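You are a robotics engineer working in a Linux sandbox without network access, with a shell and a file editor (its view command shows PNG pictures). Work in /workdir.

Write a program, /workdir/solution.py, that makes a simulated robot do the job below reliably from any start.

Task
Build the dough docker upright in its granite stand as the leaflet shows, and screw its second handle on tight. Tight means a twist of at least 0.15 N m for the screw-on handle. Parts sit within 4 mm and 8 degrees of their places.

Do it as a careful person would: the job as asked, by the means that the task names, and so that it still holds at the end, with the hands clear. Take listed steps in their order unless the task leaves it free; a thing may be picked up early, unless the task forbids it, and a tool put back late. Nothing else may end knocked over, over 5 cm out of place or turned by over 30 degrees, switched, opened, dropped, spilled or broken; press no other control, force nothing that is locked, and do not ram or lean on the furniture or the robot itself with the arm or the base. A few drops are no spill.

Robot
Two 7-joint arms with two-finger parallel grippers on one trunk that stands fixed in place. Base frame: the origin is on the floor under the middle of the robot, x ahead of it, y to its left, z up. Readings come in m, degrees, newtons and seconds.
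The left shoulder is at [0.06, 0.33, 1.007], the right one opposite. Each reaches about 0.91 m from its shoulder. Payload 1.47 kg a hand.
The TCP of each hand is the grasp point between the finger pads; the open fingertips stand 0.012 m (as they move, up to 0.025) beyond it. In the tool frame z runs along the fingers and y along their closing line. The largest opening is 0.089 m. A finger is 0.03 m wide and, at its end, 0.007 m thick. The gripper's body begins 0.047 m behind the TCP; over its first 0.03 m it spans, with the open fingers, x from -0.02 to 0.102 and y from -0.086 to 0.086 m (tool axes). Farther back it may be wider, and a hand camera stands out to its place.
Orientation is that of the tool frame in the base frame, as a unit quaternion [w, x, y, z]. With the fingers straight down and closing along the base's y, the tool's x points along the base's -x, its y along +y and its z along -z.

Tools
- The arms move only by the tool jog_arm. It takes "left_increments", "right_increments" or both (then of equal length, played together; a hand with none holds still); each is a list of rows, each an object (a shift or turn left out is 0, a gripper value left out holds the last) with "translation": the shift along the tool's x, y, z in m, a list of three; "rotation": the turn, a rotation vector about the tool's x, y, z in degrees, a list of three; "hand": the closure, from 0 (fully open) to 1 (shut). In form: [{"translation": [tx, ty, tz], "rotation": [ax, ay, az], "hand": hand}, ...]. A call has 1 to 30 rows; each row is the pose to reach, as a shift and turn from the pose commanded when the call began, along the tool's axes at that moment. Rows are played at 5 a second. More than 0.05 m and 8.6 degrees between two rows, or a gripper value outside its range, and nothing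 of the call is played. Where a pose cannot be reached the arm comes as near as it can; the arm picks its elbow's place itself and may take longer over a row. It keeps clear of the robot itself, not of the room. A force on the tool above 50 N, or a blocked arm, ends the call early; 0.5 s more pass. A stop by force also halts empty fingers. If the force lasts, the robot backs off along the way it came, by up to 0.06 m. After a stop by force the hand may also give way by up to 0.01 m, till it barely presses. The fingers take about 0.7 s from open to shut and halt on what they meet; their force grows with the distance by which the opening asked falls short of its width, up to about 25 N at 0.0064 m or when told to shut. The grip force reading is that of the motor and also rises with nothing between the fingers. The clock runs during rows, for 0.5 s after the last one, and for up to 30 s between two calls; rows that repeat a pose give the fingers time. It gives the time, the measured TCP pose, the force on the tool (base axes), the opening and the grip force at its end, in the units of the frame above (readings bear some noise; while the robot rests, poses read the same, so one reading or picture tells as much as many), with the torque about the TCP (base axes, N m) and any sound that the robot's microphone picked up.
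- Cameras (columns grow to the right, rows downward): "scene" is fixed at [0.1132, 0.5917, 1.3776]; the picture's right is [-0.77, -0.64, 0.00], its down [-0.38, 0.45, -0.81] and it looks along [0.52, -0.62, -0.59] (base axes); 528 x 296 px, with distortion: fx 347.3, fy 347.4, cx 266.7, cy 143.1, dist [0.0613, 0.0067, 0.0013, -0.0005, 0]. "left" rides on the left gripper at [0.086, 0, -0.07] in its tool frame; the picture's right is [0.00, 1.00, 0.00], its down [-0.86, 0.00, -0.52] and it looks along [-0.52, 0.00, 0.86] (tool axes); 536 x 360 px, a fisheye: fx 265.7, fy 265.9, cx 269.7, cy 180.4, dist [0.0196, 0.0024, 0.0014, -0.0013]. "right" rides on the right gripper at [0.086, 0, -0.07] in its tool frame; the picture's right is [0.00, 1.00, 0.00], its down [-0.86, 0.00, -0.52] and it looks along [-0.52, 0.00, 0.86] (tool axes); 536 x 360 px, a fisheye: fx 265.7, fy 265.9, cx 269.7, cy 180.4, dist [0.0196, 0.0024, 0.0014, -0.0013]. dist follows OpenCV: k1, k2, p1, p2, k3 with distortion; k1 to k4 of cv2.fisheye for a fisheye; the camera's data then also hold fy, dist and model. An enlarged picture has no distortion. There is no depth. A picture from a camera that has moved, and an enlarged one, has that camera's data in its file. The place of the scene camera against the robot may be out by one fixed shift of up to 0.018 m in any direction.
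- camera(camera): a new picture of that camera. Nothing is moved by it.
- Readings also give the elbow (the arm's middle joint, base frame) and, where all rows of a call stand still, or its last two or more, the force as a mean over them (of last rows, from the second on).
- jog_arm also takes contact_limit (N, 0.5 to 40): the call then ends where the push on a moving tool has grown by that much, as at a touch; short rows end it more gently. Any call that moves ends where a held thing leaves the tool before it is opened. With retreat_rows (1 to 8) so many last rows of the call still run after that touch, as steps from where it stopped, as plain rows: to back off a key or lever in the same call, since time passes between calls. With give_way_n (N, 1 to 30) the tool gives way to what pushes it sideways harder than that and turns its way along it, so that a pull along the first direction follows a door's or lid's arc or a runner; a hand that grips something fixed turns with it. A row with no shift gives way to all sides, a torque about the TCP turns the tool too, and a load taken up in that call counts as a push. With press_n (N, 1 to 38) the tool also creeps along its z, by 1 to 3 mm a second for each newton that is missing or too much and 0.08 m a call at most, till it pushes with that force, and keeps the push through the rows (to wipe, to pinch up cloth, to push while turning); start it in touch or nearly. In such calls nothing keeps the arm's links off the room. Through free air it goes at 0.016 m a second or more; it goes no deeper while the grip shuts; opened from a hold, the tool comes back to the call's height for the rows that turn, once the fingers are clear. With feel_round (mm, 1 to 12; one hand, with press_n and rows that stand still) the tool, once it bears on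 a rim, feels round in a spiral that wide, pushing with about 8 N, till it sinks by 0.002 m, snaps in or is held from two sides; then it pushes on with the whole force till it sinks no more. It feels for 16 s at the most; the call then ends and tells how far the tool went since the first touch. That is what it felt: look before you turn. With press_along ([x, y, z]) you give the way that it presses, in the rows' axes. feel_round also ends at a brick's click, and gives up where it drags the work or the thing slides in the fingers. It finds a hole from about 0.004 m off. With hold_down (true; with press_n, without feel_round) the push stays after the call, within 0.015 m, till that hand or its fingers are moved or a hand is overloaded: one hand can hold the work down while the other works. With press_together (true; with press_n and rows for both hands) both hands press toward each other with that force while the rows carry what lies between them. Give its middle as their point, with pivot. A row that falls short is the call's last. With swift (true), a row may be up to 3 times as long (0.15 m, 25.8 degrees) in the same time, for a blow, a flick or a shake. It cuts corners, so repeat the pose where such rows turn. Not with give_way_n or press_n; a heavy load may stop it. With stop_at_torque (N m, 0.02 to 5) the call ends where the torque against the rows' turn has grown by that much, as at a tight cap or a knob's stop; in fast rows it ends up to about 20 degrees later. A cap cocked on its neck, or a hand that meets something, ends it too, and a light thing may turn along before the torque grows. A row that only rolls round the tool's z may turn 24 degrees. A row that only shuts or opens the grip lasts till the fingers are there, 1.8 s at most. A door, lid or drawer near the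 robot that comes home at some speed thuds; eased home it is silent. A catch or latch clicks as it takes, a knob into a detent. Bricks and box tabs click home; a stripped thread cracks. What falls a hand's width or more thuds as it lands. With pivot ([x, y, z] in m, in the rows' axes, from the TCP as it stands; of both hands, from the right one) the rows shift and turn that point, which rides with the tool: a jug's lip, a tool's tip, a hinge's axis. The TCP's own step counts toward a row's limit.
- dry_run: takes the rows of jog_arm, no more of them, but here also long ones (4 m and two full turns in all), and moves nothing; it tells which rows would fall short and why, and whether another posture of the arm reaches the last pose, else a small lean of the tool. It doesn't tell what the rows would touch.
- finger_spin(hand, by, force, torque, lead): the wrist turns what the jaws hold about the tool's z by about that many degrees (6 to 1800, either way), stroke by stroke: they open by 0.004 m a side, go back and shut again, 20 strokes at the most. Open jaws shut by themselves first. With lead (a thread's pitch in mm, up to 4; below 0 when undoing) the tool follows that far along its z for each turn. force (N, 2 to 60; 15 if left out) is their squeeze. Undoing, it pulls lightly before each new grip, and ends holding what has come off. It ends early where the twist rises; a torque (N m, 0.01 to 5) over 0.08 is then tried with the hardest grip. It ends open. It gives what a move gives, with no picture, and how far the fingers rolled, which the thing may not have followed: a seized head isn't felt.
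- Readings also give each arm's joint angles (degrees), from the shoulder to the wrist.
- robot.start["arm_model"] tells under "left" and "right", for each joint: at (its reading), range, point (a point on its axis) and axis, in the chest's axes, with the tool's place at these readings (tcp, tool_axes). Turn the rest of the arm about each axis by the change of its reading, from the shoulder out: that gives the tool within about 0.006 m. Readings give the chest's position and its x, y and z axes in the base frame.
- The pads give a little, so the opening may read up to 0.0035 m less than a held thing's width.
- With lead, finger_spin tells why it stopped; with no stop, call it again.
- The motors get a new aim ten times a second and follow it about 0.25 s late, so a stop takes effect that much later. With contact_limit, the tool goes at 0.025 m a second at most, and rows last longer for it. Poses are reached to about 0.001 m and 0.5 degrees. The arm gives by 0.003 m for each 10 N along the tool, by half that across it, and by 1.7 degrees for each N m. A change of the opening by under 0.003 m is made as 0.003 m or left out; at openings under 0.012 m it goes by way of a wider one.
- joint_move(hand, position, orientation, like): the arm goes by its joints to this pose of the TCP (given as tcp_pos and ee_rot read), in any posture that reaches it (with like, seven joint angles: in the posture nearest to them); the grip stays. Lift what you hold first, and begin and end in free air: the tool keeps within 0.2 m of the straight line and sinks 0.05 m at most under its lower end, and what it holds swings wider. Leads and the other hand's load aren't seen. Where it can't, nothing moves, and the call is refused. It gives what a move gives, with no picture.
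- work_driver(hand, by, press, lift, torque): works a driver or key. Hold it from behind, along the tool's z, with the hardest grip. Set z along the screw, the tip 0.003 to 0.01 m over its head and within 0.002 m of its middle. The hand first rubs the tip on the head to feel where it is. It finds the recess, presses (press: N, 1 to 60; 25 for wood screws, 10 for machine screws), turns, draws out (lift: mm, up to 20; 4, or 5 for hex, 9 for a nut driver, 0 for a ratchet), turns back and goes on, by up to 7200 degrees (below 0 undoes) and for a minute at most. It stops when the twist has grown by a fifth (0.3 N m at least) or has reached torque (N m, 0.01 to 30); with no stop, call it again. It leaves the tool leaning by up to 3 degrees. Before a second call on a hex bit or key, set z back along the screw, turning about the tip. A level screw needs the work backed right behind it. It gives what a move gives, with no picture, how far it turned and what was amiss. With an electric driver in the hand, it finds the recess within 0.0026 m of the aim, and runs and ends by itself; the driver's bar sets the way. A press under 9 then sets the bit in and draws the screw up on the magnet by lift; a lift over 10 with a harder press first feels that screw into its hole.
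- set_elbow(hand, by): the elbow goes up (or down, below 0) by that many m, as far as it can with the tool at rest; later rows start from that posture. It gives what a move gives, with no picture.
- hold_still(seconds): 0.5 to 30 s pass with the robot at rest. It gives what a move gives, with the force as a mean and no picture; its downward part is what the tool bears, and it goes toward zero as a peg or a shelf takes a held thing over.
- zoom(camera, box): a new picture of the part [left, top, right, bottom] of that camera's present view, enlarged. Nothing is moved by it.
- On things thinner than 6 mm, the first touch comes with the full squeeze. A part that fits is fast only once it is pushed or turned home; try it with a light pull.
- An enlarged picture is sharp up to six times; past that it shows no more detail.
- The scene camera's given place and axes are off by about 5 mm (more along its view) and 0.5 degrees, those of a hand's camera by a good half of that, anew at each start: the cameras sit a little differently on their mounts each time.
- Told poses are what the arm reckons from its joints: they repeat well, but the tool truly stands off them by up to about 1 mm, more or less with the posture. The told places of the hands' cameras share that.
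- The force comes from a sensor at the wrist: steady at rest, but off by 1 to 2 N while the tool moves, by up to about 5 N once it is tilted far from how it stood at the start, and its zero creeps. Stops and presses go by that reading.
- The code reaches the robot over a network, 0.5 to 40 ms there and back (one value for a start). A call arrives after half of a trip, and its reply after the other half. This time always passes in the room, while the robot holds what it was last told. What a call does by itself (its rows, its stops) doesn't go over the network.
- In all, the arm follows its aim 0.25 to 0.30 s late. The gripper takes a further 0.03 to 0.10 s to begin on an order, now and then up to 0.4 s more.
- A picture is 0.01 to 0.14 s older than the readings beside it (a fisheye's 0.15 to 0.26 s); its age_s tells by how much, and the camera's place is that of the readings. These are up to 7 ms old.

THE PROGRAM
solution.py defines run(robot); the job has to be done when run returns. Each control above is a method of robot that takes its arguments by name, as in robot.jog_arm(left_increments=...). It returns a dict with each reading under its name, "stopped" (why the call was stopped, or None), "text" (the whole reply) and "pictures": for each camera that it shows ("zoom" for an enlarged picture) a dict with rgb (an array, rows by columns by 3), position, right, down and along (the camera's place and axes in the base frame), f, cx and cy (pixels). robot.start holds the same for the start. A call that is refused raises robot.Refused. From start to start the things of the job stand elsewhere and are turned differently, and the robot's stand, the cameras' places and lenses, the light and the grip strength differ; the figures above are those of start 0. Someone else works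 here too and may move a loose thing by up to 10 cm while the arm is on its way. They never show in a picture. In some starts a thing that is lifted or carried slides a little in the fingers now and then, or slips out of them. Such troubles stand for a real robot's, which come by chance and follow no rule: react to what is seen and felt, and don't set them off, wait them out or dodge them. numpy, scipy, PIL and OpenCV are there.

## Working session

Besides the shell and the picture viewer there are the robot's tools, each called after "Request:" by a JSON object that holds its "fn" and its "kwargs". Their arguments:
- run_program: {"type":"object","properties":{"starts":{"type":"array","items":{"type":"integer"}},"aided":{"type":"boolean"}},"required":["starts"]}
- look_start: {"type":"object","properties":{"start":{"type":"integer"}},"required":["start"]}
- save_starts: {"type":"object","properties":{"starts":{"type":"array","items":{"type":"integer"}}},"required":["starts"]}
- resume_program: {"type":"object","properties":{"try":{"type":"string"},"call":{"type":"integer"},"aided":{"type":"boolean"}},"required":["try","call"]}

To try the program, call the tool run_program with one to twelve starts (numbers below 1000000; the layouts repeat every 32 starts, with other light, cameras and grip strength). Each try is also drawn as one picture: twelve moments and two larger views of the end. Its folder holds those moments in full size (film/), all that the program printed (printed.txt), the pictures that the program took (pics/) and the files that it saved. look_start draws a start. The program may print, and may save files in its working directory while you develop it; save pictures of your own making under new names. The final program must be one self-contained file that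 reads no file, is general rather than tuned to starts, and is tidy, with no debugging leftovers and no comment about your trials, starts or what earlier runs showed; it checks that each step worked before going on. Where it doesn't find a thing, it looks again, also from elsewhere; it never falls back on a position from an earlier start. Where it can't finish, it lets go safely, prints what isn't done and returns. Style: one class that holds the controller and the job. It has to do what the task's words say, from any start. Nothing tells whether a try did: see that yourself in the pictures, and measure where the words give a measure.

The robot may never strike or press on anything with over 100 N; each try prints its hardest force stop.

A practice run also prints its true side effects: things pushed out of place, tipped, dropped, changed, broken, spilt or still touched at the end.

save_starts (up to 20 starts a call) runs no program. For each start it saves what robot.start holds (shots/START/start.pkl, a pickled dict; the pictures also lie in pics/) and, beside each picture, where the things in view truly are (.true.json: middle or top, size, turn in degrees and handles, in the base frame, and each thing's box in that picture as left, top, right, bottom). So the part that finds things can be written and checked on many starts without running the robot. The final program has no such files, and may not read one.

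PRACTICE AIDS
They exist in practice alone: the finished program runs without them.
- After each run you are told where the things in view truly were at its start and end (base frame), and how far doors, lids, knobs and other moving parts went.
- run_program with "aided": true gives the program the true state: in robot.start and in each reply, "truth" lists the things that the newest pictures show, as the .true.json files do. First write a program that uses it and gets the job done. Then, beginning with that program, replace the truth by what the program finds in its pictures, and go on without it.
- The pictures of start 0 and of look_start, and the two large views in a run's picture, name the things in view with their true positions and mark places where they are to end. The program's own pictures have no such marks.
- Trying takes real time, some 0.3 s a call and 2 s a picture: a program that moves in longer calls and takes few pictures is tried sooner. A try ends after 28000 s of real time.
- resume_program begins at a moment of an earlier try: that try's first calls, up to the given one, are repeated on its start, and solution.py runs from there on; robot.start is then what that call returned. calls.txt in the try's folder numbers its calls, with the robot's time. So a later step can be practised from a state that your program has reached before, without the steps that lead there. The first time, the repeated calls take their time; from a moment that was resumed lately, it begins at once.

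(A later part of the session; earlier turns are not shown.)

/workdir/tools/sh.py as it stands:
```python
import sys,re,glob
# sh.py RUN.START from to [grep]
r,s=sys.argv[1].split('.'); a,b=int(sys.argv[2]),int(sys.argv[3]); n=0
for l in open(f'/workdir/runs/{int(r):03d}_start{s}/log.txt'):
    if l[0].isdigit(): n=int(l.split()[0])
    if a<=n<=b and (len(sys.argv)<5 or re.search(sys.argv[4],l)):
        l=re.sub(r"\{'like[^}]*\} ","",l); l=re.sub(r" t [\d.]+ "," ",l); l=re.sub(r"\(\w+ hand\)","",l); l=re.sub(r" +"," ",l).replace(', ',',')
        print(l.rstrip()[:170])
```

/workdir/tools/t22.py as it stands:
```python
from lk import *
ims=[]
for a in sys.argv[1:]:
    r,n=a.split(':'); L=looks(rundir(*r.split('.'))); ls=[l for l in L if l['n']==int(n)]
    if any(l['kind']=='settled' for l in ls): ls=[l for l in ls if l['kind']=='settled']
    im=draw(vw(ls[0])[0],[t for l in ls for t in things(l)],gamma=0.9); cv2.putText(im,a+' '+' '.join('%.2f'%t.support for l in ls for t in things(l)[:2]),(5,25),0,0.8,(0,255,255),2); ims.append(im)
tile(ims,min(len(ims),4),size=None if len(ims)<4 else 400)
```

```bash
cd /workdir && python tools/sh.py 23.70 113 193 | grep -v "hold_still\|scene_in\|camera\|PRINT.*refused" | cut -c1-165 | awk '!/joint_move [lr] \[0\.[4-7][0-9]*,-?0\.[0-9]*,1\.0[45]/'; python tools/sh.py 23.71 446 454 | cut -c1-165; cd tools; python t22.py 23.70:86 23.70:95 23.70:112 23.70:152
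```

```text
113 jog_arm l {'n': 1} [0.4084,-0.098,0.913] q [39,20,3,147,-20,-52,4] w 0.01 F [-0.4,-0.3,-1.3] Tz 0.1
114 jog_arm l {'contact_limit': 2.5,'n': 16} [0.4085,-0.0979,0.8534] q [42,33,1,144,-18,-62,0] w 0.01 F [-0.3,-0.7,0.6] Tz 0.13 STOP stopped in row 16 : the force on
115 jog_arm l {'n': 1,'hand': 0.59} [0.4085,-0.0979,0.8533] q [42,33,1,144,-18,-62,0] w 0.036 F [-0.5,-0.7,-0.1] Tz 0.13
116 jog_arm l {'n': 2} [0.3804,-0.0502,0.8789] q [40,24,0,155,-21,-64,0] w 0.036 F [-0.6,-0.3,0.1] Tz 0.13
117 jog_arm l {'n': 1,'hand': 0.0} [0.3811,-0.0505,0.879] q [40,24,0,155,-20,-64,0] w 0.0884 F [-0.7,0.3,0.7] Tz 0.11
127 joint_move l [0.4606,0.3689,1.1201] q [-6,-26,0,122,2,70,-7] w 0.0884 F [-0.2,-0.2,0.4] Tz 0.03
137 joint_move r [0.4337,-0.0436,0.9557] q [37,-9,1,133,-3,40,10] w 0.0888 F [0.3,-0.1,0.1] Tz 0.01
139 zoom right {'box': [150,48,370,268]}
 best_fit axle [ 0.438 -0.0261 0.756 ] sup 0.64 tilt 89.8 hd 35.7 ERR [ 0. 0.9 -2. ] T87 Y-93.0
 settled axle [ 0.438 -0.0261 0.756 ] sup 0.64 tilt 89.8 hd 42.7 ERR [ 0. 0.9 -2. ] T87 Y-93.0
 > plan_pick None cpu 0.1
 > plan_pick axle w 0.01 right cost 1.84 tilt 75 at [-0.0143 0. 0.1088] cpu 1.3
140 joint_move r [0.4387,-0.0068,0.8277] q [43,23,2,110,-13,59,-35] w 0.0888 F [-0.3,-0.2,-0.1] Tz 0.0
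142 zoom right {'box': [124,0,423,298]}
 best_fit axle [ 0.4388 -0.0327 0.7547] sup 0.44 tilt 91.6 hd -123.6 ERR [ 0.8 -5.7 -3.3] T87 Y-93.0
 settled axle [ 0.4391 -0.0299 0.7542] sup 0.53 tilt 92.1 hd -79.2 ERR [ 1.1 -2.9 -3.8] T87 Y-93.0
143 jog_arm r {'n': 1,'hand': 0.59} [0.4387,-0.0072,0.8283] q [43,23,2,109,-12,59,-35] w 0.0356 F [-0.1,0.0,0.3] Tz 0.0
144 jog_arm r {'n': 2} [0.4394,-0.0162,0.7975] q [43,27,1,110,-14,58,-33] w 0.0356 F [0.2,-0.3,-0.1] Tz -0.03
145 jog_arm r {'contact_limit': 5,'n': 8} [0.4388,-0.0262,0.7687] q [43,29,1,112,-15,53,-32] w 0.0356 F [0.2,-0.3,0.3] Tz -0.03
146 jog_arm r {'n': 1,'hand': 1.0} [0.4396,-0.0254,0.7687] q [43,29,1,112,-15,53,-32] w 0.01 F [0.0,-0.1,-0.1] Tz -0.02
147 jog_arm r {'n': 2} [0.4386,-0.0199,0.8277] q [42,23,2,109,-14,61,-34] w 0.01 F [-0.1,0.3,-1.4] Tz 0.0
 > plan_delivery final True cost 0.28 place [0.5869 0.0492 0.748 ] q [ 34. 27. -0. 159. -2. -82. -0.] cpu 0.2
148 joint_move REFUSED joint_move was refused: it found no way there; nothing moved
149 jog_arm r {'n': 2} [0.4395,-0.0199,0.8878] q [42,18,2,106,-13,70,-36] w 0.01 F [-0.5,0.0,-1.8] Tz 0.01
 > plan_delivery final True cost 0.28 place [0.5869 0.0492 0.748 ] q [ 34. 27. -0. 159. -2. -82. -0.] cpu 0.2
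150 joint_move r [0.3853,-0.0047,1.0869] q [43,-16,2,118,0,62,0] w 0.01 F [0.0,0.3,-1.6] Tz -0.01
151 joint_move r [0.4483,-0.0532,0.9031] q [34,27,1,159,-2,-82,0] w 0.01 F [-0.1,0.4,-0.9] Tz -0.06
153 zoom right {'box': [95,0,453,357]}
 in_fingers axle [ 0.4601 -0.0442 0.899 ] sup 0.46 tilt 0.6 hd 36.5 ERR [ 3.1 0.8 -2. ] T5 Y-143.0
 level_fit granite stand [0.5866 0.048 0.761 ] sup 0.59 tilt 0.0 hd 36.9 ERR [-0.4 -2. 0. ] T0 Y127.0
154 jog_arm r {'n': 6} [0.5763,0.0404,0.9032] q [33,38,2,129,-2,-62,-1] w 0.01 F [0.7,0.5,-0.9] Tz -0.01
155 jog_arm r {'contact_limit': 9,'n': 13} [0.5758,0.0405,0.888] q [33,41,2,127,-2,-64,-1] w 0.01 F [-0.1,0.6,0.5] Tz -0.09 STOP stopped in row 7 : the force on the 
PRINT axle: it didn't go in
156 jog_arm r {'n': 2} [0.5755,0.0402,0.9469] q [33,30,2,131,-2,-57,-1] w 0.01 F [-0.1,0.6,-1.1] Tz -0.09
 > plan_delivery final True cost 0.81 place [0.5866 0.048 0.748 ] q [ -1. 68. 0. 45. 65. 107. -121.] cpu 0.1
157 joint_move r [0.6038,-0.0767,1.0676] q [24,12,1,90,0,63,0] w 0.01 F [0.2,0.4,-1.3] Tz -0.01
158 joint_move r [0.6603,-0.1094,0.9027] q [-3,68,3,45,62,106,-120] w 0.01 F [0.3,-0.3,-1.0] Tz -0.03
160 zoom right {'box': [96,0,456,360]}
 in_fingers axle [ 0.6541 -0.096 0.8992] sup 0.46 tilt 0.1 hd 126.8 ERR [-0.9 2. -1.8] T5 Y-64.0
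 level_fit granite stand [0.5873 0.0473 0.761 ] sup 0.60 tilt 0.0 hd 36.7 ERR [ 0.3 -2.7 -0. ] T0 Y127.0
161 jog_arm r {'n': 6} [0.5936,0.0329,0.9028] q [10,52,5,73,68,89,-127] w 0.01 F [0.1,0.4,-1.1] Tz -0.02
162 jog_arm r {'contact_limit': 9,'n': 13} [0.5959,0.0321,0.8855] q [10,55,5,72,67,88,-128] w 0.01 F [0.5,-1.1,0.4] Tz -0.05 STOP stopped in row 8 : the force on the
PRINT axle: it didn't go in
163 jog_arm r {'n': 3} [0.5941,0.0324,0.9451] q [9,49,6,73,67,90,-123] w 0.01 F [0.2,0.2,-1.3] Tz -0.02
 > plan_delivery final True cost 0.27 place [0.5873 0.0473 0.748 ] q [ 23. 28. -0. 158. -20. -81. -2.] cpu 0.1
164 joint_move r [0.4766,-0.136,1.0872] q [24,-16,1,118,0,62,0] w 0.01 F [0.1,0.0,-1.3] Tz 0.01
165 joint_move REFUSED joint_move was refused: it found no way there; nothing moved
166 jog_arm r {'n': 2} [0.4771,-0.1357,1.1203] q [24,-15,1,112,0,68,0] w 0.01 F [0.1,0.3,-1.5] Tz -0.01
 > plan_delivery final True cost 0.27 place [0.5873 0.0473 0.748 ] q [ 23. 28. -0. 158. -20. -81. -2.] cpu 0.1
167 joint_move REFUSED joint_move was refused: it found no way there; nothing moved
168 jog_arm r {'n': 1} [0.477,-0.1357,1.1204] q [24,-15,1,112,0,68,0] w 0.01 F [0.2,0.3,-1.4] Tz -0.01
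 > plan_delivery final True cost 0.27 place [0.5873 0.0473 0.748 ] q [ 23. 28. -0. 158. -20. -81. -2.] cpu 0.1
169 joint_move REFUSED joint_move was refused: it found no way there; nothing moved
170 jog_arm r {'n': 1} [0.477,-0.1357,1.1204] q [24,-15,1,112,0,68,0] w 0.01 F [-0.1,0.2,-1.4] Tz -0.01
 > plan_delivery final True cost 0.27 place [0.5873 0.0473 0.748 ] q [ 23. 28. -0. 158. -20. -81. -2.] cpu 0.1
171 joint_move REFUSED joint_move was refused: it found no way there; nothing moved
172 jog_arm r {'n': 1} [0.477,-0.1357,1.1204] q [24,-15,1,112,0,68,0] w 0.01 F [-0.1,0.4,-1.3] Tz -0.01
 > plan_delivery final False cost 1.07 place [0.4189 0.0836 0.74 ] q [ 62. 30. -0. 147. 26. -73. -2.] cpu 0.6
173 joint_move REFUSED joint_move was refused: it found no way there; nothing moved
174 jog_arm r {'n': 1} [0.477,-0.1357,1.1204] q [24,-15,1,112,0,68,0] w 0.01 F [-0.1,0.2,-1.2] Tz -0.01
 > plan_delivery final False cost 1.07 place [0.4189 0.0836 0.74 ] q [ 62. 30. -0. 147. 26. -73. -2.] cpu 0.5
175 joint_move REFUSED joint_move was refused: it found no way there; nothing moved
176 jog_arm r {'n': 1} [0.477,-0.1357,1.1204] q [24,-15,1,112,0,68,0] w 0.01 F [0.1,0.3,-1.2] Tz 0.0
 > plan_delivery final False cost 1.07 place [0.4189 0.0836 0.74 ] q [ 62. 30. -0. 147. 26. -73. -2.] cpu 0.5
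177 joint_move REFUSED joint_move was refused: it found no way there; nothing moved
178 jog_arm r {'n': 1} [0.477,-0.1357,1.1204] q [24,-15,1,112,0,68,0] w 0.01 F [0.0,0.3,-1.3] Tz -0.01
 > plan_delivery final False cost 1.07 place [0.4189 0.0836 0.74 ] q [ 62. 30. -0. 147. 26. -73. -2.] cpu 0.5
179 joint_move REFUSED joint_move was refused: it found no way there; nothing moved
180 jog_arm r {'n': 1} [0.477,-0.1357,1.1204] q [24,-15,1,112,0,68,0] w 0.01 F [-0.1,0.3,-1.3] Tz -0.01
 > plan_delivery final False cost 1.07 place [0.4189 0.0836 0.74 ] q [ 62. 30. -0. 147. 26. -73. -2.] cpu 0.5
181 joint_move REFUSED joint_move was refused: it found no way there; nothing moved
PRINT Not done (gave up on the axle). Still to go on: axle,spiked wheel,red spacer,spiked wheel,red spacer,spiked wheel,red spacer,spiked wheel,red spacer,spiked whe
PRINT Not done: the screw-on handle isn't screwed down tight.
 > plan_delivery final False cost 1.07 place [0.4189 0.0836 0.74 ] q [ 62. 30. -0. 147. 26. -73. -2.] cpu 0.4
182 joint_move REFUSED joint_move was refused: it found no way there; nothing moved
183 jog_arm r {'n': 1} [0.477,-0.1357,1.1204] q [24,-15,1,112,0,68,0] w 0.01 F [-0.1,0.4,-1.3] Tz -0.01
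 > plan_delivery final False cost 1.07 place [0.4189 0.0836 0.74 ] q [ 62. 30. -0. 147. 26. -73. -2.] cpu 0.4
184 joint_move REFUSED joint_move was refused: it found no way there; nothing moved
185 jog_arm r {'n': 1} [0.477,-0.1357,1.1203] q [24,-15,1,112,0,68,0] w 0.01 F [0.1,0.4,-1.5] Tz -0.01
 > plan_delivery final False cost 1.07 place [0.4189 0.0836 0.74 ] q [ 62. 30. -0. 147. 26. -73. -2.] cpu 0.4
186 joint_move REFUSED joint_move was refused: it found no way there; nothing moved
187 jog_arm r {'n': 1} [0.477,-0.1357,1.1204] q [24,-15,1,112,0,68,0] w 0.01 F [-0.1,0.1,-1.4] Tz -0.01
188 jog_arm r {'contact_limit': 3,'n': 30} [0.4773,-0.1356,1.0006] q [24,-14,1,130,0,48,0] w 0.01 F [-0.1,0.4,-1.5] Tz -0.01
189 jog_arm r {'contact_limit': 3,'n': 30} [0.4772,-0.1354,0.8802] q [23,-3,2,141,0,27,0] w 0.01 F [0.0,0.2,-1.2] Tz 0.01
190 jog_arm r {'contact_limit': 3,'n': 30} [0.4766,-0.1353,0.8194] q [23,6,2,144,-2,16,2] w 0.01 F [-0.3,0.1,-0.5] Tz 0.0 STOP stopped in row 17 : the force on the t
191 jog_arm r {'n': 1,'hand': 0.59} [0.4766,-0.1353,0.8194] q [23,6,2,144,-2,16,2] w 0.0356 F [-0.3,0.4,0.3] Tz -0.01
192 jog_arm r {'n': 2} [0.4627,-0.1414,0.8773] q [23,-6,2,144,0,26,0] w 0.0356 F [-0.2,0.3,0.0] Tz -0.02
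193 joint_move r [0.4601,-0.3703,1.1202] q [-6,-27,0,122,2,69,-7] w 0.0356 F [0.0,0.2,0.6] Tz 0.0
 > persist ======== built 0 setbacks 3 withdrawal cpu 7.2
446 jog_arm r {'n': 1,'hand': 0.85} [0.7011,-0.2475,0.7673] q [7,48,1,120,2,-43,0] w 0.0258 F [0.0,0.1,1.6] Tz 0.06
447 jog_arm r {'n': 2} [0.6834,-0.2482,0.8246] q [7,36,1,128,2,-39,-1] w 0.0258 F [0.2,0.0,0.7] Tz 0.05
 > plan_delivery final False cost 0.83 place [ 0.6551 -0.0439 0.74 ] q [15. 52. 0. 61. 30. 77. 66.] cpu 0.7
448 joint_move r [0.6334,-0.2472,0.9842] q [13,4,-2,140,10,-19,-6] w 0.0258 F [0.1,-0.3,0.9] Tz 0.08
449 joint_move REFUSED joint_move was refused: it found no way there; nothing moved
PRINT screw-on handle: joint_move was refused: it found no way there; nothing moved
450 jog_arm r {'n': 2} [0.634,-0.2477,1.0438] q [-26,-4,40,135,33,-8,-26] w 0.0258 F [0.3,0.1,0.6] Tz 0.05
 > plan_delivery final False cost 0.83 place [ 0.6551 -0.0439 0.74 ] q [15. 52. 0. 61. 30. 77. 66.] cpu 0.8
451 joint_move REFUSED joint_move was refused: it found no way there; nothing moved
PRINT screw-on handle: joint_move was refused: it found no way there; nothing moved
452 jog_arm r {'n': 2} [0.6331,-0.2468,1.1037] q [-33,-12,44,130,32,4,-23] w 0.0258 F [0.1,-0.1,0.5] Tz 0.08
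 > plan_delivery final False cost 0.83 place [ 0.6551 -0.0439 0.74 ] q [15. 52. 0. 61. 30. 77. 66.] cpu 0.8
453 joint_move r [0.6592,-0.0505,0.8565] q [15,52,1,61,29,77,66] w 0.0258 F [-0.1,-0.5,-0.1] Tz 0.01
454 hold_still r {} [0.6592,-0.0507,0.8561] q [15,52,1,61,29,77,66] w 0.0258 F [-0.11,-0.58,-0.12] Tz 0.01Traceback (most recent call last):
  File "/workdir/tools/t22.py", line 6, in <module>
    im=draw(vw(ls[0])[0],[t for l in ls for t in things(l)],gamma=0.9); cv2.putText(im,a+' '+' '.join('%.2f'%t.support for l in ls for t in things(l)[:2]),(5,25),0,0.8,(0,255,255),2); ims.append(im)
               ~~^^^
IndexError: list index out of range
```

```bash
cd /workdir/tools; python t22.py 23.70:86 23.70:95 23.70:142 23.70:153 && echo ok
```

```text
ok
```

View /workdir/out/m.png

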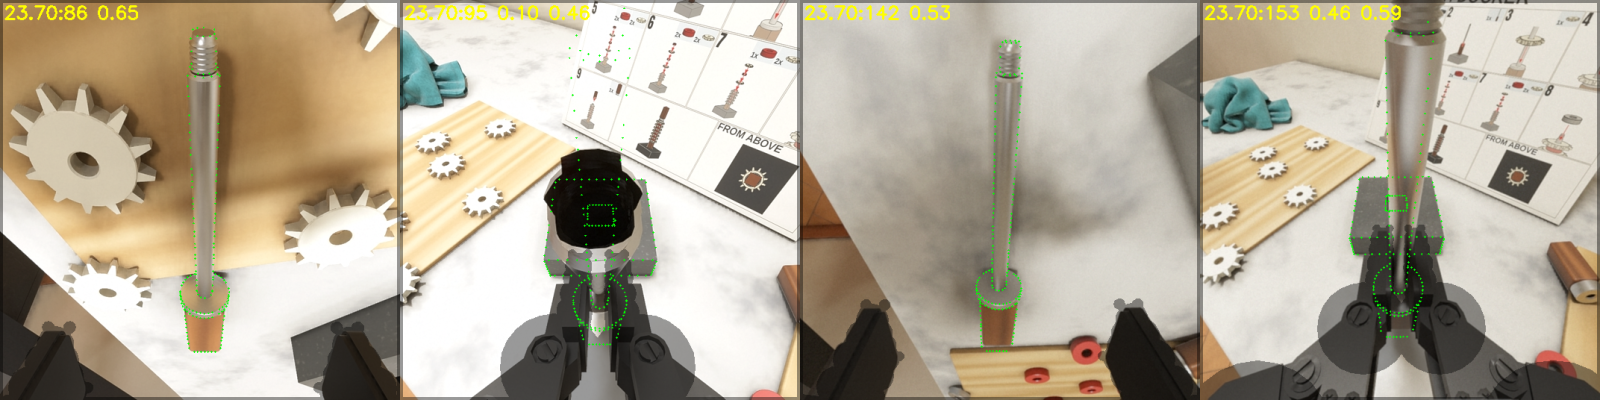

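```bash
cd /workdir; wc -l src/*; cat src/e_plans.py
```

```text
  151 src/a_geometry.py
  169 src/b_shapes.py
  313 src/c_vision.py
   86 src/d_arm.py
  208 src/e_plans.py
  578 src/f_job.py
   72 src/z_dev.py
 1577 total
# ------------------------------------------------------------------------------------------------ planning
APPROACH = 0.06
LIFT = 0.06
HOVER = 0.012
DRAG = 0.045
STROKE = 90
ROOM = 0.03
SAG = 0.03


def gripping(width, opening, grips):
    """A kind of grip. Each has the tool's pose in the part's frame before and after the jaws have squared the
    part up, a cost, and a family within which the part can be put in the same places."""
    poses, holds, costs, families = zip(*grips)
    return Record(width=width, opening=opening, poses=np.array(poses), holds=np.array(holds), costs=np.array(costs),
                  families=families)


def ring_grips(width, spiked=False):
    """Grips across a ring, with the pads' lower corner just over its underside."""
    grips = []
    for tilt, low in grid((15, 10, 20, 1, 25, -10, 30, 35, 40, 50, -25, -40), (0.0015, 0.003)):
        side, inset = np.sign(tilt), np.clip(0.0025 / np.tan(np.radians(abs(tilt))), 0.003, HALF_PAD)
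        turns = range(15 * int(abs(tilt) <= 15), 360, 30) if spiked else range(0, 360, 15)
        pose = downward((-side * inset, 0, low), 0, tilt) @ frame((side * HALF_PAD, 0, -finger_reach(width)))
        cost = abs(tilt - 14) / 15 + 500 * low
        grips += [(spin(turn) @ pose, spin(turn) @ pose, cost, (tilt, low)) for turn in turns]
    return gripping(width, width + 0.015, grips)


def rod_grips(width, opening, heights, tilts, turns, skews=(0,), across=np.eye(4)):
    """Grips on a rod, at heights along it (each with a cost) and with the fingertips more or less past its axis.

    A skew is a turn about the upright of a lying rod; across turns the jaws to close another way."""
    grips = []
    for height, tilt, depth, turn, skew in grid(list(heights), tilts, (0.016, 0.010, 0.005, 0.001), turns, skews):
        hold = across @ downward((0, 0, 0), turn, tilt) @ rise(depth - finger_reach(width))
        cost = heights[height] + abs(tilt - 20) / 100 + 80 * (0.016 - depth) + abs(skew) / 30
        grips.append((frame((0, 0, height), (skew, 0, 0)) @ hold, rise(height) @ hold, cost,
                      (height, tilt, depth, turn % 90)))
    return gripping(width, opening, grips)


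GRIPS = {
    WHEEL.name: [ring_grips(0.055, spiked=True)],
    SPACER.name: [ring_grips(0.030)],
    COLLAR.name: [ring_grips(0.032)],
    AXLE.name: [rod_grips(0.010, 0.036, {0.185: 0}, (25, 35), range(0, 360, 15)),
                rod_grips(0.010, 0.036, {0.14: 0, 0.105: 0}, range(65, 100, 10), range(0, 360, 15)),
                rod_grips(0.010, 0.036, {0.185: 0, 0.14: 0, 0.105: 0}, range(25, 100, 10), range(0, 360, 15))],
    HANDLE.name: [rod_grips(0.026, 0.046, {0.057: 0, 0.045: 0.1, 0.033: 0.4}, range(-120, 121, 10), range(0, 360, 90)),
                  rod_grips(0.026, 0.056, {0.052: 0, 0.033: 0}, range(-150, 151, 10), (0, 180), (-20, 0, 20)),
                  rod_grips(0.070, 0.086, {0.035: 0}, range(-180, 180, 10), (0, 180), (-14, -7, 0, 7, 14),
                            frame(turn=(90, 0, 0)))]}


def level_ahead(tools):
    """The level direction from the wrist to the camera's side."""
    return unit(np.cross(UP, tools[..., :3, 1]))


def backed(tools, distance=APPROACH):
    return tools @ rise(-distance)


def lifted(tools):
    return shifted(tools, LIFT * unit(UP - 0.5 * tools[..., :3, 2]))


def standing(things):
    return [thing for thing in things if thing.shape is not TABLE and thing.shape is not BOARD]


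def efforts(arm, stages):
    """The cost of each of many moves, infinite where the arm can't make it, with the joint angles at its stages.

    A stage has the tool's poses, the balls that ride on it, and the things to keep clear of."""
    costs, joints = np.zeros(len(stages[0][0])), np.zeros((len(stages), len(stages[0][0]), 7))
    for tools, balls, things in stages:
        going = np.isfinite(costs)
        costs[going] += np.where(clearance(things, carried(tools[going], balls)) < 0, np.inf, 0)
    for number, (tools, balls, things) in enumerate(stages):
        going = np.isfinite(costs)
        joints[number, going], reached = inverse(arm, tools[going], joints[number - 1, going] if number else None)
        hard = strain(joints[number, going])
        gap = np.minimum(clearance(things + arm.neighbours, arm_balls(forward(arm, joints[number, going])[1])) / 5,
                         clearance(standing(things) + arm.neighbours, carried(tools[going], balls)))
        cramped = np.maximum(1 - gap / 0.008, 0)
        costs[going] += np.where(reached & (hard < 1) & (gap >= 0), (2 * hard ** 2 + cramped) / len(stages), np.inf)
    return costs + np.abs(joints[0, :, 6]) / 600, joints


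def picking(part, grips, things):
    """The stages of taking a part with each of the grips."""
    tools = part.pose @ grips.poses
    wide, shut, with_part = hand_balls(grips.opening), hand_balls(grips.width), [*things, part]
    return [(backed(tools), hand_balls(FULL_OPENING), with_part), (backed(tools, APPROACH / 3), wide, with_part),
            (tools, wide, with_part), (tools, shut, things), (lifted(tools), shut, things)]


def plan_placing(arm, held, goal, things):
    """The best of a goal's poses for a held part, whose pose is given in the tool frame."""
    shape, grips, grip = held.shape, held.grips, np.linalg.inv(held.pose)
    down = goal.poses @ grip
    tilt = angle(grip[:3, 2], -UP)
    unseen = angle((grip @ CAMERA)[:3, 3], UP) > shape.blindness - 12
    if goal.final and (unseen or shape is HANDLE and tilt > 42):
        return Record(cost=np.inf)
    wide, shut = hand_balls(grips.opening), hand_balls(grips.width)
    laden = np.vstack([shut, carried(held.pose, shape.balls)])
    descents = goal.over - goal.poses[:, 2, 3]
    above = shifted(down, UP * descents[:, None])
    behind = 0.045 + 0.0025 * max(tilt - 30, 0) * (shape is AXLE)
    lookouts = shifted(above, -behind * level_ahead(above)) if goal.final else above
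    stages = [(lookouts, laden, things), (above, laden, things), ((above + down) / 2, shut, things),
              (down, shut, things), (down, wide, things), (backed(down), wide, things)]
    if goal.final and shape is HANDLE:
        stages += [(goal.poses @ spin(-turn) @ grip, wide, things) for turn in (STROKE / 2, STROKE)]
    costs, joints = efforts(arm, stages)
    i = np.argmin(costs + goal.costs)
    return Record(cost=costs[i] + goal.costs[i], final=goal.final, place=goal.poses[i], lookout=lookouts[i],
                  joints=joints[0, i], descent=descents[i])


def plan_drag(arm, part, things):
    """How shut fingertips on a part best drag it toward the middle of a board and away from other things.

    A ring on its edge is toppled rather than rolled."""
    balls, shut = carried(part.pose, part.shape.balls), hand_balls(0)
    top = np.r_[middle_of(part)[:2], np.max(balls[:, 2] + balls[:, 3])]
    ways = grid(range(0, 360, 15), (-50, -30, 10, 20, 30, 40, 50, 60), range(0, 360, 30))
    starts = np.array([downward(top, yaw, tilt) @ frame((HALF_PAD * np.sign(tilt), 0, -finger_reach(0)))
                       for yaw, tilt, _ in ways])
    shifts = np.array([DRAG * spin(way)[:3, 0] for way in ways[:, 2]])
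    ends = shifted(starts, shifts)
    costs, joints = efforts(arm, [(tools, shut, things) for tools in (backed(starts), starts, ends, lifted(ends))])
    for share in (0.3, 1):
        dragged = balls + np.c_[share * shifts + 0.005 * UP, np.zeros(len(shifts))][:, None]
        costs[clearance(things, dragged) < 0] = np.inf
    boards = np.array([thing.pose[:3, 3] for thing in things if thing.shape is BOARD])
    costs += 30 * length((top + shifts)[:, None] - boards).min(1)
    costs += 60 * np.maximum(0.06 - clearance(standing(things), dragged), 0)
    costs += 5 * (shifts @ np.cross(part.pose[:3, 2], UP) / DRAG) ** 2 * (part.shape in STACK)
    costs[(top + shifts)[:, 0] < min(boards[0, 0] - 0.14, top[0] - MM)] = np.inf
    i = costs.argmin()
    return Record(cost=costs[i], start=starts[i], end=ends[i], joints=joints[0, i],
                  depth=top[2] - middle_of(part)[2])


def plan_look(arm, part, things):
    """Tool poses whose camera shows a part from near by, with their costs and joint angles."""
    points = apply(part.pose, part.shape.balls[:, :3])
    middle, away = points.mean(0), 0.085 + 0.5 * length(np.ptp(points, axis=0))
    stands = grid(range(0, 360, 30), (-15, 0, 15, 50, 65, 80), (away, away + 0.05, away + 0.1))
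    tools = np.array([downward(middle, yaw, tilt) @ frame((0.25 * far, 0, -far)) for yaw, tilt, far in stands])
    costs, joints = efforts(arm, [(tools, hand_balls(FULL_OPENING), [*things, part])])
    sights = (tools @ CAMERA)[:, :3, 3] - middle
    askew = np.abs(angle(sights, part.pose[:3, 2]) - part.shape.aspect)
    rays = np.c_[sights, np.zeros(len(sights))][:, None] * np.linspace(0.15, 1, 25)[:, None] + np.r_[middle, 0]
    costs += np.maximum(askew - 25, 0) / 20 + 3 * (clearance(standing(things), rays) < 0)
    costs += 10 * stands[:, 2] + np.abs(stands[:, 1] - 15) / 100 + 4 * length(middle - arm.points[0])
    return tools, costs, joints[0]


def stances(shape):
    """The ways to put a part down over a spot, the handiest first."""
    return [np.eye(4), rise(0.014) @ pitch(90) @ frame(-shape.middle)] if shape is HANDLE else [np.eye(4)]


def free_spots(things, stand, count=14):
    """Level spots with room round them, and a cost for each that is low where both arms reach well."""
    boards = [thing for thing in things if thing.shape is BOARD]
    (x, right), (_, left) = boards[0].pose[:2, 3], boards[1].pose[:2, 3]
    spots = grid(x + np.arange(-0.12, 0.13, 0.04), np.arange(right - 0.08, left + 0.09, 0.04), [BOARD_TOP - 0.004])
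    rims = beyond_boards(things, spots)
    spots[:, 2] = np.where(rims < 0, BOARD_TOP, TABLE_TOP)
    room = clearance(standing(things), np.c_[spots, np.zeros(len(spots))][:, None])
    costs = 4 * length(spots[:, :2] - (0.56, stand.pose[1, 3] / 2)) + 20 * np.maximum(0.09 - room, 0)
    costs[(np.abs(rims) < 0.036) | (room < 0.04)] = np.inf
    best = np.argsort(costs)[:count]
    return spots[best], costs[best]


def route(arm, start, end, balls, things):
    """The postures by which an arm gets from one posture to another with the most room, or None."""
    shoulder = arm.points[0]
    inward = -np.sign(shoulder[1]) * np.array([-15, 5, 25, 45])
    hubs = np.array([frame(shoulder, (0, 0, yaw)) @ downward((far, 0, high), 0, 15)
                     for yaw in inward for far, high in ((0.46, -0.1), (0.46, 0.08), (0.6, 0.06))])
    ends = np.array([start, end] * 2)
    exits = shifted(forward(arm, ends)[0], np.repeat([(0, 0, 0.08), (-0.05, 0, 0.16)], 2, axis=0))
    stops = np.vstack([start, end, inverse(arm, hubs)[0], inverse(arm, exits, ends)[0]])
    first, second = np.triu_indices(len(stops), 1)
    shares = np.linspace(0, 1, 30)[:, None]
    tools, points, _ = forward(arm, (stops[first, None] * (1 - shares) + stops[second, None] * shares).reshape(-1, 7))
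    gaps = clearance(things + arm.neighbours, np.hstack([carried(tools, balls), arm_balls(points)]))
    gaps, heights = gaps.reshape(len(first), -1), tools[:, 2, 3].reshape(len(first), -1)
    costs = np.zeros((len(stops), len(stops)))
    costs[first, second] = 40 + length(stops[first] - stops[second]) + 600 * np.maximum(1 - gaps / ROOM, 0).mean(1)
    costs[first, second] *= gaps.min(1) > min(gaps[0, 0], gaps[0, -1], 0.004) - 0.002
    costs[first, second] *= heights.min(1) > heights[:, [0, -1]].min(1) - SAG
    before = dijkstra(costs, directed=False, indices=1, return_predecessors=True)[1]
    way = [before[0]]
    while way[-1] > 1:
        way.append(before[way[-1]])
    return stops[way] if way[-1] == 1 else None
```

```bash
cd /workdir; cat src/d_arm.py
```

```text
# ------------------------------------------------------------------------------------------------ hand and arm
FULL_OPENING = 0.0888
HALF_PAD = 0.015
PARKED = np.array([0.46, 0.37, 1.12])
CAMERA = frame((0.086, 0, -0.07)) @ pitch(-31.15) @ spin(90)
PALM = np.array([(x, y, -55, 8) for x in (-17, 0, 17) for y in (-24, 0, 24)]
                + [(0, -25, -74, 27), (0, 25, -74, 27), (0, -15, -112, 37), (0, 15, -112, 37), (0, 0, -155, 45),
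                   (0, 0, -200, 48), (-44, 0, -95, 19), (-44, 0, -113, 19), (90, 0, -86, 24), (69, 0, -105, 14),
                   (50, 0, -120, 14)]) * MM


def finger_reach(opening):
    """How far the fingertips stand beyond the TCP."""
    return np.sqrt(0.055 ** 2 - (opening / 2 - 0.008935) ** 2) - 0.03004


def hand_balls(opening):
    """The hand as rows of middle and radius, in the tool frame."""
    pad, tip = opening / 2 / MM, finger_reach(opening) / MM
    finger = [(x, pad + 4, tip - back, 4) for x in (-11, -3.7, 3.7, 11) for back in (4, 12, 21, 30)]
    finger += [(x, pad + y, tip, 0) for x in (-15, 15) for y in (0, 7)]
    finger += [(0, pad + 10, tip - 44, 16), (0, 37 + 0.7 * pad, -48, 19), (0, 42, -68, 22)]
    return np.vstack([np.array(finger) * [MM, side * MM, MM, MM] for side in (-1, 1)] + [PALM])


def arm_of(model, chest):
    """An arm's joints and, as its neighbours, the other arm's column and parked hand."""
    tool = frame(model["tcp"])
    tool[:3, :3] = np.array(model["tool_axes"]).T
    points = apply(chest, np.array(model["point"]))
    across = [1, -np.sign(points[0, 1]), 1]
    neighbours = [Record(shape=PILLAR, pose=frame(np.abs(place) * across))
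                  for place in ((*points[0, :2], TABLE_TOP), PARKED - [0.02, 0, 0])]
    return Record(at=np.array(model["at"]), limits=np.array(model["range"]).T, tool=chest @ tool, points=points,
                  axes=unit(np.array(model["axis"]) @ chest[:3, :3].T), neighbours=neighbours)


def forward(arm, joints):
    """For rows of joint angles: the tool's pose, a point on each joint's axis, and that axis."""
    link, points, axes = np.tile(np.eye(4), (len(joints), 1, 1)), [], []
    for point, axis, turn in zip(arm.points, arm.axes, np.radians(joints - arm.at).T[..., None, None]):
        points.append(link[:, :3, :3] @ point + link[:, :3, 3])
        axes.append(link[:, :3, :3] @ axis)
        twist = np.zeros((4, 4))
        twist[:3] = np.c_[np.cross(np.eye(3), axis), np.cross(point, axis)]
        link = link @ (np.eye(4) + np.sin(turn) * twist + (1 - np.cos(turn)) * (twist @ twist))
    return link @ arm.tool, np.stack(points, 1), np.stack(axes, 1)


def inverse(arm, poses, seeds=None):
    """Joint angles with the elbow upright for each of the poses, and whether they reach it."""
    joints = np.tile([0.0, 17, 0, 80, 0, 60, 0], (len(poses), 1)) if seeds is None else seeds.copy()
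    if seeds is None:
        joints[:, 0] = heading((poses[:, :3, 3] - 0.2 * poses[:, :3, 2] - arm.points[0]).T) * np.sign(arm.axes[0, 2])
    busy = np.arange(len(poses))
    for _ in range(24):
        if not len(busy):
            break
        tool, points, axes = forward(arm, joints[busy])
        turn = np.radians(turn_of(poses[busy, :3, :3] @ tool[:, :3, :3].transpose(0, 2, 1)))
        miss = np.c_[poses[busy, :3, 3] - tool[:, :3, 3], 0.3 * turn, -0.2 * np.radians(joints[busy, 2])]
        rates = np.dstack([np.cross(axes, tool[:, None, :3, 3] - points), 0.3 * axes, np.zeros((len(busy), 7))])
        rates[:, 2, 6] = 0.2
        step = np.linalg.solve(rates @ rates.transpose(0, 2, 1) + 1e-4 * np.eye(7), rates @ miss[..., None])[..., 0]
        step /= np.maximum(1, np.abs(step).max(1, keepdims=True) / 0.5)
        joints[busy] = np.clip(joints[busy] + np.degrees(step), *arm.limits)
        joints[:, 3] = np.maximum(joints[:, 3], 30)
        busy = busy[length(miss) > MM]
    return joints, ~np.isin(np.arange(len(poses)), busy)


def strain(joints):
    """Zero for an easy posture; one where the arm is stretched, folded, or its wrist straight or wound up."""
    elbow, roll, bend, twist = np.abs(joints[:, 3:]).T
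    excess = [(60 - elbow) / 22, (elbow - 140) / 22, (roll - 100) / 50, (38 - bend) / 18, (bend - 85) / 40,
              (twist - 100) / 55]
    return np.max(np.maximum(excess, 0), axis=0)


def arm_balls(points):
    """The arm as balls, from the points on its joints' axes."""
    shoulder, elbow, wrist = points[:, 1], points[:, 3], points[:, 5]
    middles = [(shoulder + elbow) / 2, elbow, 0.65 * elbow + 0.35 * wrist, 0.3 * elbow + 0.7 * wrist, wrist]
    return np.dstack([np.stack(middles, 1), np.tile([0.08, 0.10, 0.075, 0.065, 0.07], (len(points), 1))])
```

```bash
cd /workdir; sed -n 1,300p src/f_job.py
```

```text
# ------------------------------------------------------------------------------------------------ the job
SIDES = {"left": 1, "right": -1}
ORDER = [AXLE, *STACK, HANDLE]
PATIENCE = 30
SEARCHES = 4
NUDGES = np.array([(0, 0), (1.5, 0), (-1.5, 0), (0.8, 1.3), (-0.8, -1.3), (-0.8, 1.3), (0.8, -1.3)]) * MM
SNUG = 0.1
FIRM = 0.18
TIGHT = 0.5
BEARING_TURN = 40


class DockerBuilder:
    """The robot's controller and the job. One hand works at a time while the other waits out of the way.

    A step that goes wrong raises RuntimeError; the part's move is then begun anew from what the cameras show."""

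    def __init__(self, robot):
        self.robot, self.state = robot, dict(robot.start)
        chest = frame(robot.start["chest position"])
        chest[:3, :3] = np.array(robot.start["chest axes"]).T
        self.arms = {hand: arm_of(robot.start["arm_model"][hand], chest) for hand in SIDES}
        self.mounts = dict.fromkeys(SIDES, CAMERA)
        self.hand = "right"
        self.aim = self.tool()
        self.room, self.stand, self.loose = [Record(shape=TABLE, pose=rise(TABLE_TOP))], None, []
        self.built, self.held, self.offered, self.losses, self.outdated = [], None, None, [], True
        self.borne, self.tight, self.setbacks, self.misses = 0, False, 0, 0
        self.chance = np.random.default_rng(0)

    # ---- the robot's controls
    def call(self, control, **arguments):
        try:
            reply = getattr(self.robot, control)(**arguments)
        except self.robot.Refused as refusal:
            raise RuntimeError(f"{control} was refused: {refusal}") from refusal
        self.state.update(reply)
        return reply

    def reading(self, name):
        return np.array(self.state[f"{self.hand}_{name}"])

    def tool(self):
        pose = frame(self.reading("tcp_pos"))
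        pose[:3, :3] = Rotation.from_quat(np.roll(self.reading("ee_rot"), -1)).as_matrix()
        return pose

    def rest(self):
        """Waits till the arm is still, and returns the upward force on the tool."""
        self.call("hold_still", seconds=0.5)
        return self.reading("mean force")[2]

    def arrived(self, stop, aim):
        """Notes where a move has left the commanded pose, and checks that the held part is still there."""
        self.aim = self.tool() if stop else aim
        if self.held and self.reading("grip_width") < self.held.grips.width - 0.007:
            self.losses.append(self.carrying())
            self.held = None
            raise RuntimeError("it left the fingers")

    def jog(self, *poses, step=0.03, turn=7.5, **options):
        """Goes through the poses in straight lines, and returns why it was stopped, if it was."""
        path = [row for a, b in zip((self.aim, *poses), poses) for row in line(a, b, step, turn)]
        for first in range(0, len(path), 30):
            rows = [relative(self.aim, pose) for pose in path[first:first + 30]]
            rows = [{"translation": row[:3, 3].tolist(), "rotation": turn_of(row).tolist()} for row in rows]
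            stop = self.call("jog_arm", **{f"{self.hand}_increments": rows}, **options)["stopped"]
            self.arrived(stop or "press_n" in options, path[first + len(rows) - 1])
            if stop:
                return stop
        return None

    def go(self, *poses):
        """A straight move through free air."""
        if self.jog(*poses) or length(self.reading("tcp_pos") - poses[-1][:3, 3]) > 0.006:
            self.aim = self.tool()
            raise RuntimeError("the arm was held up")

    def feel(self, pose, force):
        """Goes toward a pose till something pushes back, and returns how far short it ended."""
        self.jog(pose, step=0.004, contact_limit=force)
        return length(self.reading("tcp_pos") - pose[:3, 3])

    def fingers(self, opening):
        if abs(self.reading("grip_width") - opening) > 0.002:
            self.call("jog_arm", **{f"{self.hand}_increments": [{"hand": 1 - opening / FULL_OPENING}]})

    def grip(self, grips):
        self.fingers(max(grips.width - 0.013, 0))
        if abs(self.reading("grip_width") - grips.width) > 0.004:
            self.fingers(grips.opening)
            raise RuntimeError("the fingers didn't close on it")

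    def way_to(self, joints):
        return route(self.arms[self.hand], self.reading("joint angles"), joints, self.riding(), self.things())

    def travel(self, pose, joints=None):
        """Goes to a pose by the joints, round the things that are known."""
        arm = self.arms[self.hand]
        way = self.way_to(inverse(arm, pose[None])[0][0] if joints is None else joints)
        if way is None:
            raise RuntimeError("no free way for the arm")
        for posture, aim in zip(way, [*forward(arm, way)[0][:-1], pose]):
            orientation = np.roll(Rotation.from_matrix(aim[:3, :3]).as_quat(), 1)
            stop = self.call("joint_move", hand=self.hand, position=aim[:3, 3].tolist(),
                             orientation=orientation.tolist(), like=posture.tolist())["stopped"]
            self.arrived(stop, aim)
            if stop:
                raise RuntimeError("the arm was held up")

    def park(self):
        pose = downward(PARKED * [1, SIDES[self.hand], 1], 0, 15)
        if length(self.reading("tcp_pos") - pose[:3, 3]) > 0.01:
            self.travel(pose)

    def use(self, hand):
        """Parks the working hand and takes up the given one."""
        if hand != self.hand:
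            self.park()
            self.hand = hand
            self.aim = self.tool()

    # ---- what is where
    def things(self, but=None):
        if not self.stand:
            return self.room
        things = *self.room, self.stand, *self.loose, *on_stand(self.stand, self.built)
        return [thing for thing in things if thing is not but]

    def riding(self):
        """The hand and what it holds, as balls in the tool frame."""
        balls = hand_balls(self.reading("grip_width"))
        return np.vstack([balls, carried(self.held.pose, self.held.shape.balls)]) if self.held else balls

    def view(self, picture):
        tool = self.tool()
        hand = carried(tool, hand_balls(self.reading("grip_width")))
        return masked(view_of(picture, tool @ self.mounts[self.hand]), hand)

    def look_about(self):
        """All that the working hand's camera shows."""
        self.rest()
        return self.view(self.call("camera", camera=self.hand)["pictures"][self.hand])

    def look(self, *things):
        """An enlarged picture of the things from the working hand, as a list of one view."""
        self.rest()
        lens = view_of(self.robot.start["pictures"][self.hand], self.tool() @ self.mounts[self.hand])
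        pixels = project(lens, np.vstack([apply(thing.pose, thing.shape.balls[:, :3]) for thing in things]))
        size = np.array(lens.clear.shape[::-1])
        low, high = np.clip([pixels.min(0) - 25, pixels.max(0) + 25], 0, size)
        half = np.clip((high - low).max(), 100, size.min()) / 2
        centre = np.clip((low + high) / 2, half, size - half)
        box = np.r_[centre - half, centre + half].astype(int).tolist()
        return [self.view(self.call("zoom", camera=self.hand, box=box)["pictures"]["zoom"])]

    def calibrate(self):
        """Finds how the working hand's camera sits on its mount, from where it sees the open fingers."""
        self.fingers(FULL_OPENING)
        self.rest()
        views = [view_of(self.call("zoom", camera=self.hand, box=[left, 215, left + 80, 320])["pictures"]["zoom"],
                         CAMERA) for left in (120, 340)]
        seen = best_fit(views, FINGERS, [np.eye(4)], grid(*[np.arange(-10, 11) * MM] * 3), MM, FINGERS.slack)
        if seen.support < CLEARLY_SEEN:
            raise RuntimeError(f"the {self.hand} camera doesn't show the fingers")
        self.mounts[self.hand] = relative(seen.pose, CAMERA)

    def overview(self):
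        """Views of the working hand's half of the table, from other places after each setback."""
        side, views = SIDES[self.hand], []
        for x, y, yaw, tilt in ((0.52, 0.36, 0, 15), (0.68, 0.31, 0, 35), (0.6, 0.1, -25, 25)):
            wander = self.chance.uniform(-0.03, 0.03, 3) * [1, 1, 0] * (self.setbacks > 0)
            self.travel(downward(wander + (x, y * side, 1.05), yaw * side, tilt))
            views.append(self.look_about())
        return views

    def survey(self):
        """Finds the furnishings, the stand and the parts that are still loose."""
        views = []
        for hand in sorted(SIDES, key=lambda hand: hand != self.hand):
            self.use(hand)
            self.fingers(FULL_OPENING)
            views += self.overview()
        self.room, self.stand, self.loose = scene_in(views, self.built, ORDER[len(self.built):])
        self.outdated = False

    def go_near(self, part, unrest):
        """Brings a camera near a part, if it can; the more unrest, the likelier from an unusual side."""
        options = []
        for hand, arm in self.arms.items():
            tools, costs, joints = plan_look(arm, part, self.things(but=part))
            costs = self.dither(costs, unrest)
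            options.append((costs.min(), hand, tools[costs.argmin()], joints[costs.argmin()]))
        for cost, hand, pose, joints in sorted(options, key=lambda option: option[0]):
            if np.isfinite(cost):
                self.use(hand)
                self.fingers(FULL_OPENING)
                if self.way_to(joints) is not None:
                    self.travel(pose, joints)
                    return True
        return False

    def search(self, shape):
        """Yields what may be a fallen part, as seen from four sides of where one was lost, the stand and the boards."""
        losses = [part for part in self.losses[::-1] if part.shape is shape]
        for site in [*losses, self.stand, *[thing for thing in self.room if thing.shape is BOARD]]:
            for side in heading(site.pose[:3, 0]) + np.arange(0, 360, 90):
                spot = frame((*site.pose[:2, 3], TABLE_TOP), (0, 0, side)) @ frame((0.08, 0, 0.03), (0, 55, 0))
                if self.go_near(Record(shape=WHEEL, pose=spot), self.setbacks):
                    views = [masked(self.look_about(), bulk(on_stand(self.stand, self.built)))]
                    yield from find(views, shape, spot[:2, 3] - 0.15, spot[:2, 3] + 0.15, 2, self.things(), fallen=True)

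    # ---- planning
    def dither(self, costs, unrest):
        """Costs with some chance added, so that a move that failed isn't tried over and over."""
        return costs + self.chance.uniform(0, min(0.4 * unrest, 2), len(costs))

    def seat_height(self):
        """How high over the stand's foot the next part belongs."""
        return SOCKET_FLOOR + (FLANGE_TOP + RING_HEIGHT * (len(self.built) - 1) if self.built else 0)

    def goals(self, shape):
        """Where a part may go next: its place on the docker, else a free spot from which to take it anew."""
        spins = np.array([spin(turn) for turn in range(0, 360, {AXLE.name: 90, WHEEL.name: 30}.get(shape.name, 15))])
        if shape is AXLE:
            ends, mouth = [SOCKET_FLOOR], STAND_HEIGHT
        elif shape is HANDLE:
            ends, mouth = [AXLE_TIP], AXLE_TIP
        else:
            ends = [max(AXLE_TIP - depth, self.seat_height() + 0.003) for depth in (0.06, 0.045, 0.035, 0.025)]
            mouth = AXLE_TIP
        poses = np.concatenate([self.stand.pose @ rise(end) @ spins for end in ends])
        falls = poses[:, 2, 3] - poses[:, 2, 3].min()
        yield Record(final=True, poses=poses, costs=20 * falls, over=TABLE_TOP + mouth + HOVER)
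        spots, costs = free_spots(self.things(), self.stand)
        for stance in stances(shape):
            poses = np.array([frame(spot, (0, 0, turn)) @ stance for spot in spots for turn in range(0, 360, 30)])
            yield Record(final=False, poses=poses, costs=np.repeat(costs, 12), over=BOARD_TOP + 0.05)

    def plan_pick(self, part, grips):
        """The hand and the grip of a kind that bring a part nearest to its place, or None."""
        things, picks = self.things(but=part), []
        for hand, arm in self.arms.items():
            costs, joints = efforts(arm, picking(part, grips, things))
            costs = self.dither(costs + grips.costs, self.setbacks) + 0.3 * (hand != self.hand)
            picks += [(costs[i], hand, i, joints[0, i]) for i in np.flatnonzero(np.isfinite(costs))]
        for goal in self.goals(part.shape):
            best, tried = Record(cost=np.inf), set()
            for cost, hand, i, joints in sorted(picks, key=lambda pick: pick[0]):
                if cost < best.cost and (hand, grips.families[i]) not in tried:
                    tried.add((hand, grips.families[i]))
                    held = Record(shape=part.shape, grips=grips, pose=np.linalg.inv(grips.holds[i]), tries=0)
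                    cost += plan_placing(self.arms[hand], held, goal, things).cost
                    if cost < best.cost:
                        best = Record(cost=cost, hand=hand, grip=grips.poses[i], joints=joints, held=held)
            if np.isfinite(best.cost):
                return best
        return None

    def plan_delivery(self):
        """Plans to bring the held part to the docker or to a free spot, which comes first once that has failed."""
        afresh = self.outdated or self.held.tries >= len(NUDGES)
        for goal in sorted(self.goals(self.held.shape), key=lambda goal: goal.final and afresh):
            plan = plan_placing(self.arms[self.hand], self.held, goal, self.things())
            if np.isfinite(plan.cost):
                return plan
        raise RuntimeError("there is nowhere to put it")

    # ---- fetching a part
    def see(self, part, poses, reach):
        """Looks for a loose part within a reach of one of the poses, notes where it is, and tells if it is there."""
        views = self.look(part)
        step = max(0.0015, reach / 8)
        seen = best_fit(views, part.shape, poses, around(reach, step), step, part.shape.slack, tries=6)
        seen = settled(views, seen, [*self.room, self.stand])
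        if seen.support > CLEARLY_SEEN:
            part.pose = seen.pose
        return seen.support > CLEARLY_SEEN

    def is_there(self, part):
        """Tells whether a close look shows a part; only then does it count as a loose one."""
        others = [other for other in self.loose if other is not part]
        self.loose = [part, *others]
        there = self.go_near(part, self.setbacks) and self.see(part, guesses(part), 0.016)
        self.loose = self.loose if there else others
        return there

    def candidates(self, shape):
        """Yields the known parts of a shape that are still there, or else the first that a search finds."""
        for part in np.roll([part for part in self.loose if part.shape is shape], -(self.setbacks // 2)):
            if self.is_there(part):
                yield part
            elif not self.setbacks:
                raise RuntimeError("it isn't where it was seen")
        if not any(part.shape is shape for part in self.loose):
            yield from islice(filter(self.is_there, self.search(shape)), 1)

    def choose(self, shape):
        """The first loose part of a shape that a hand can take, and the plan for that."""
        part = None
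```

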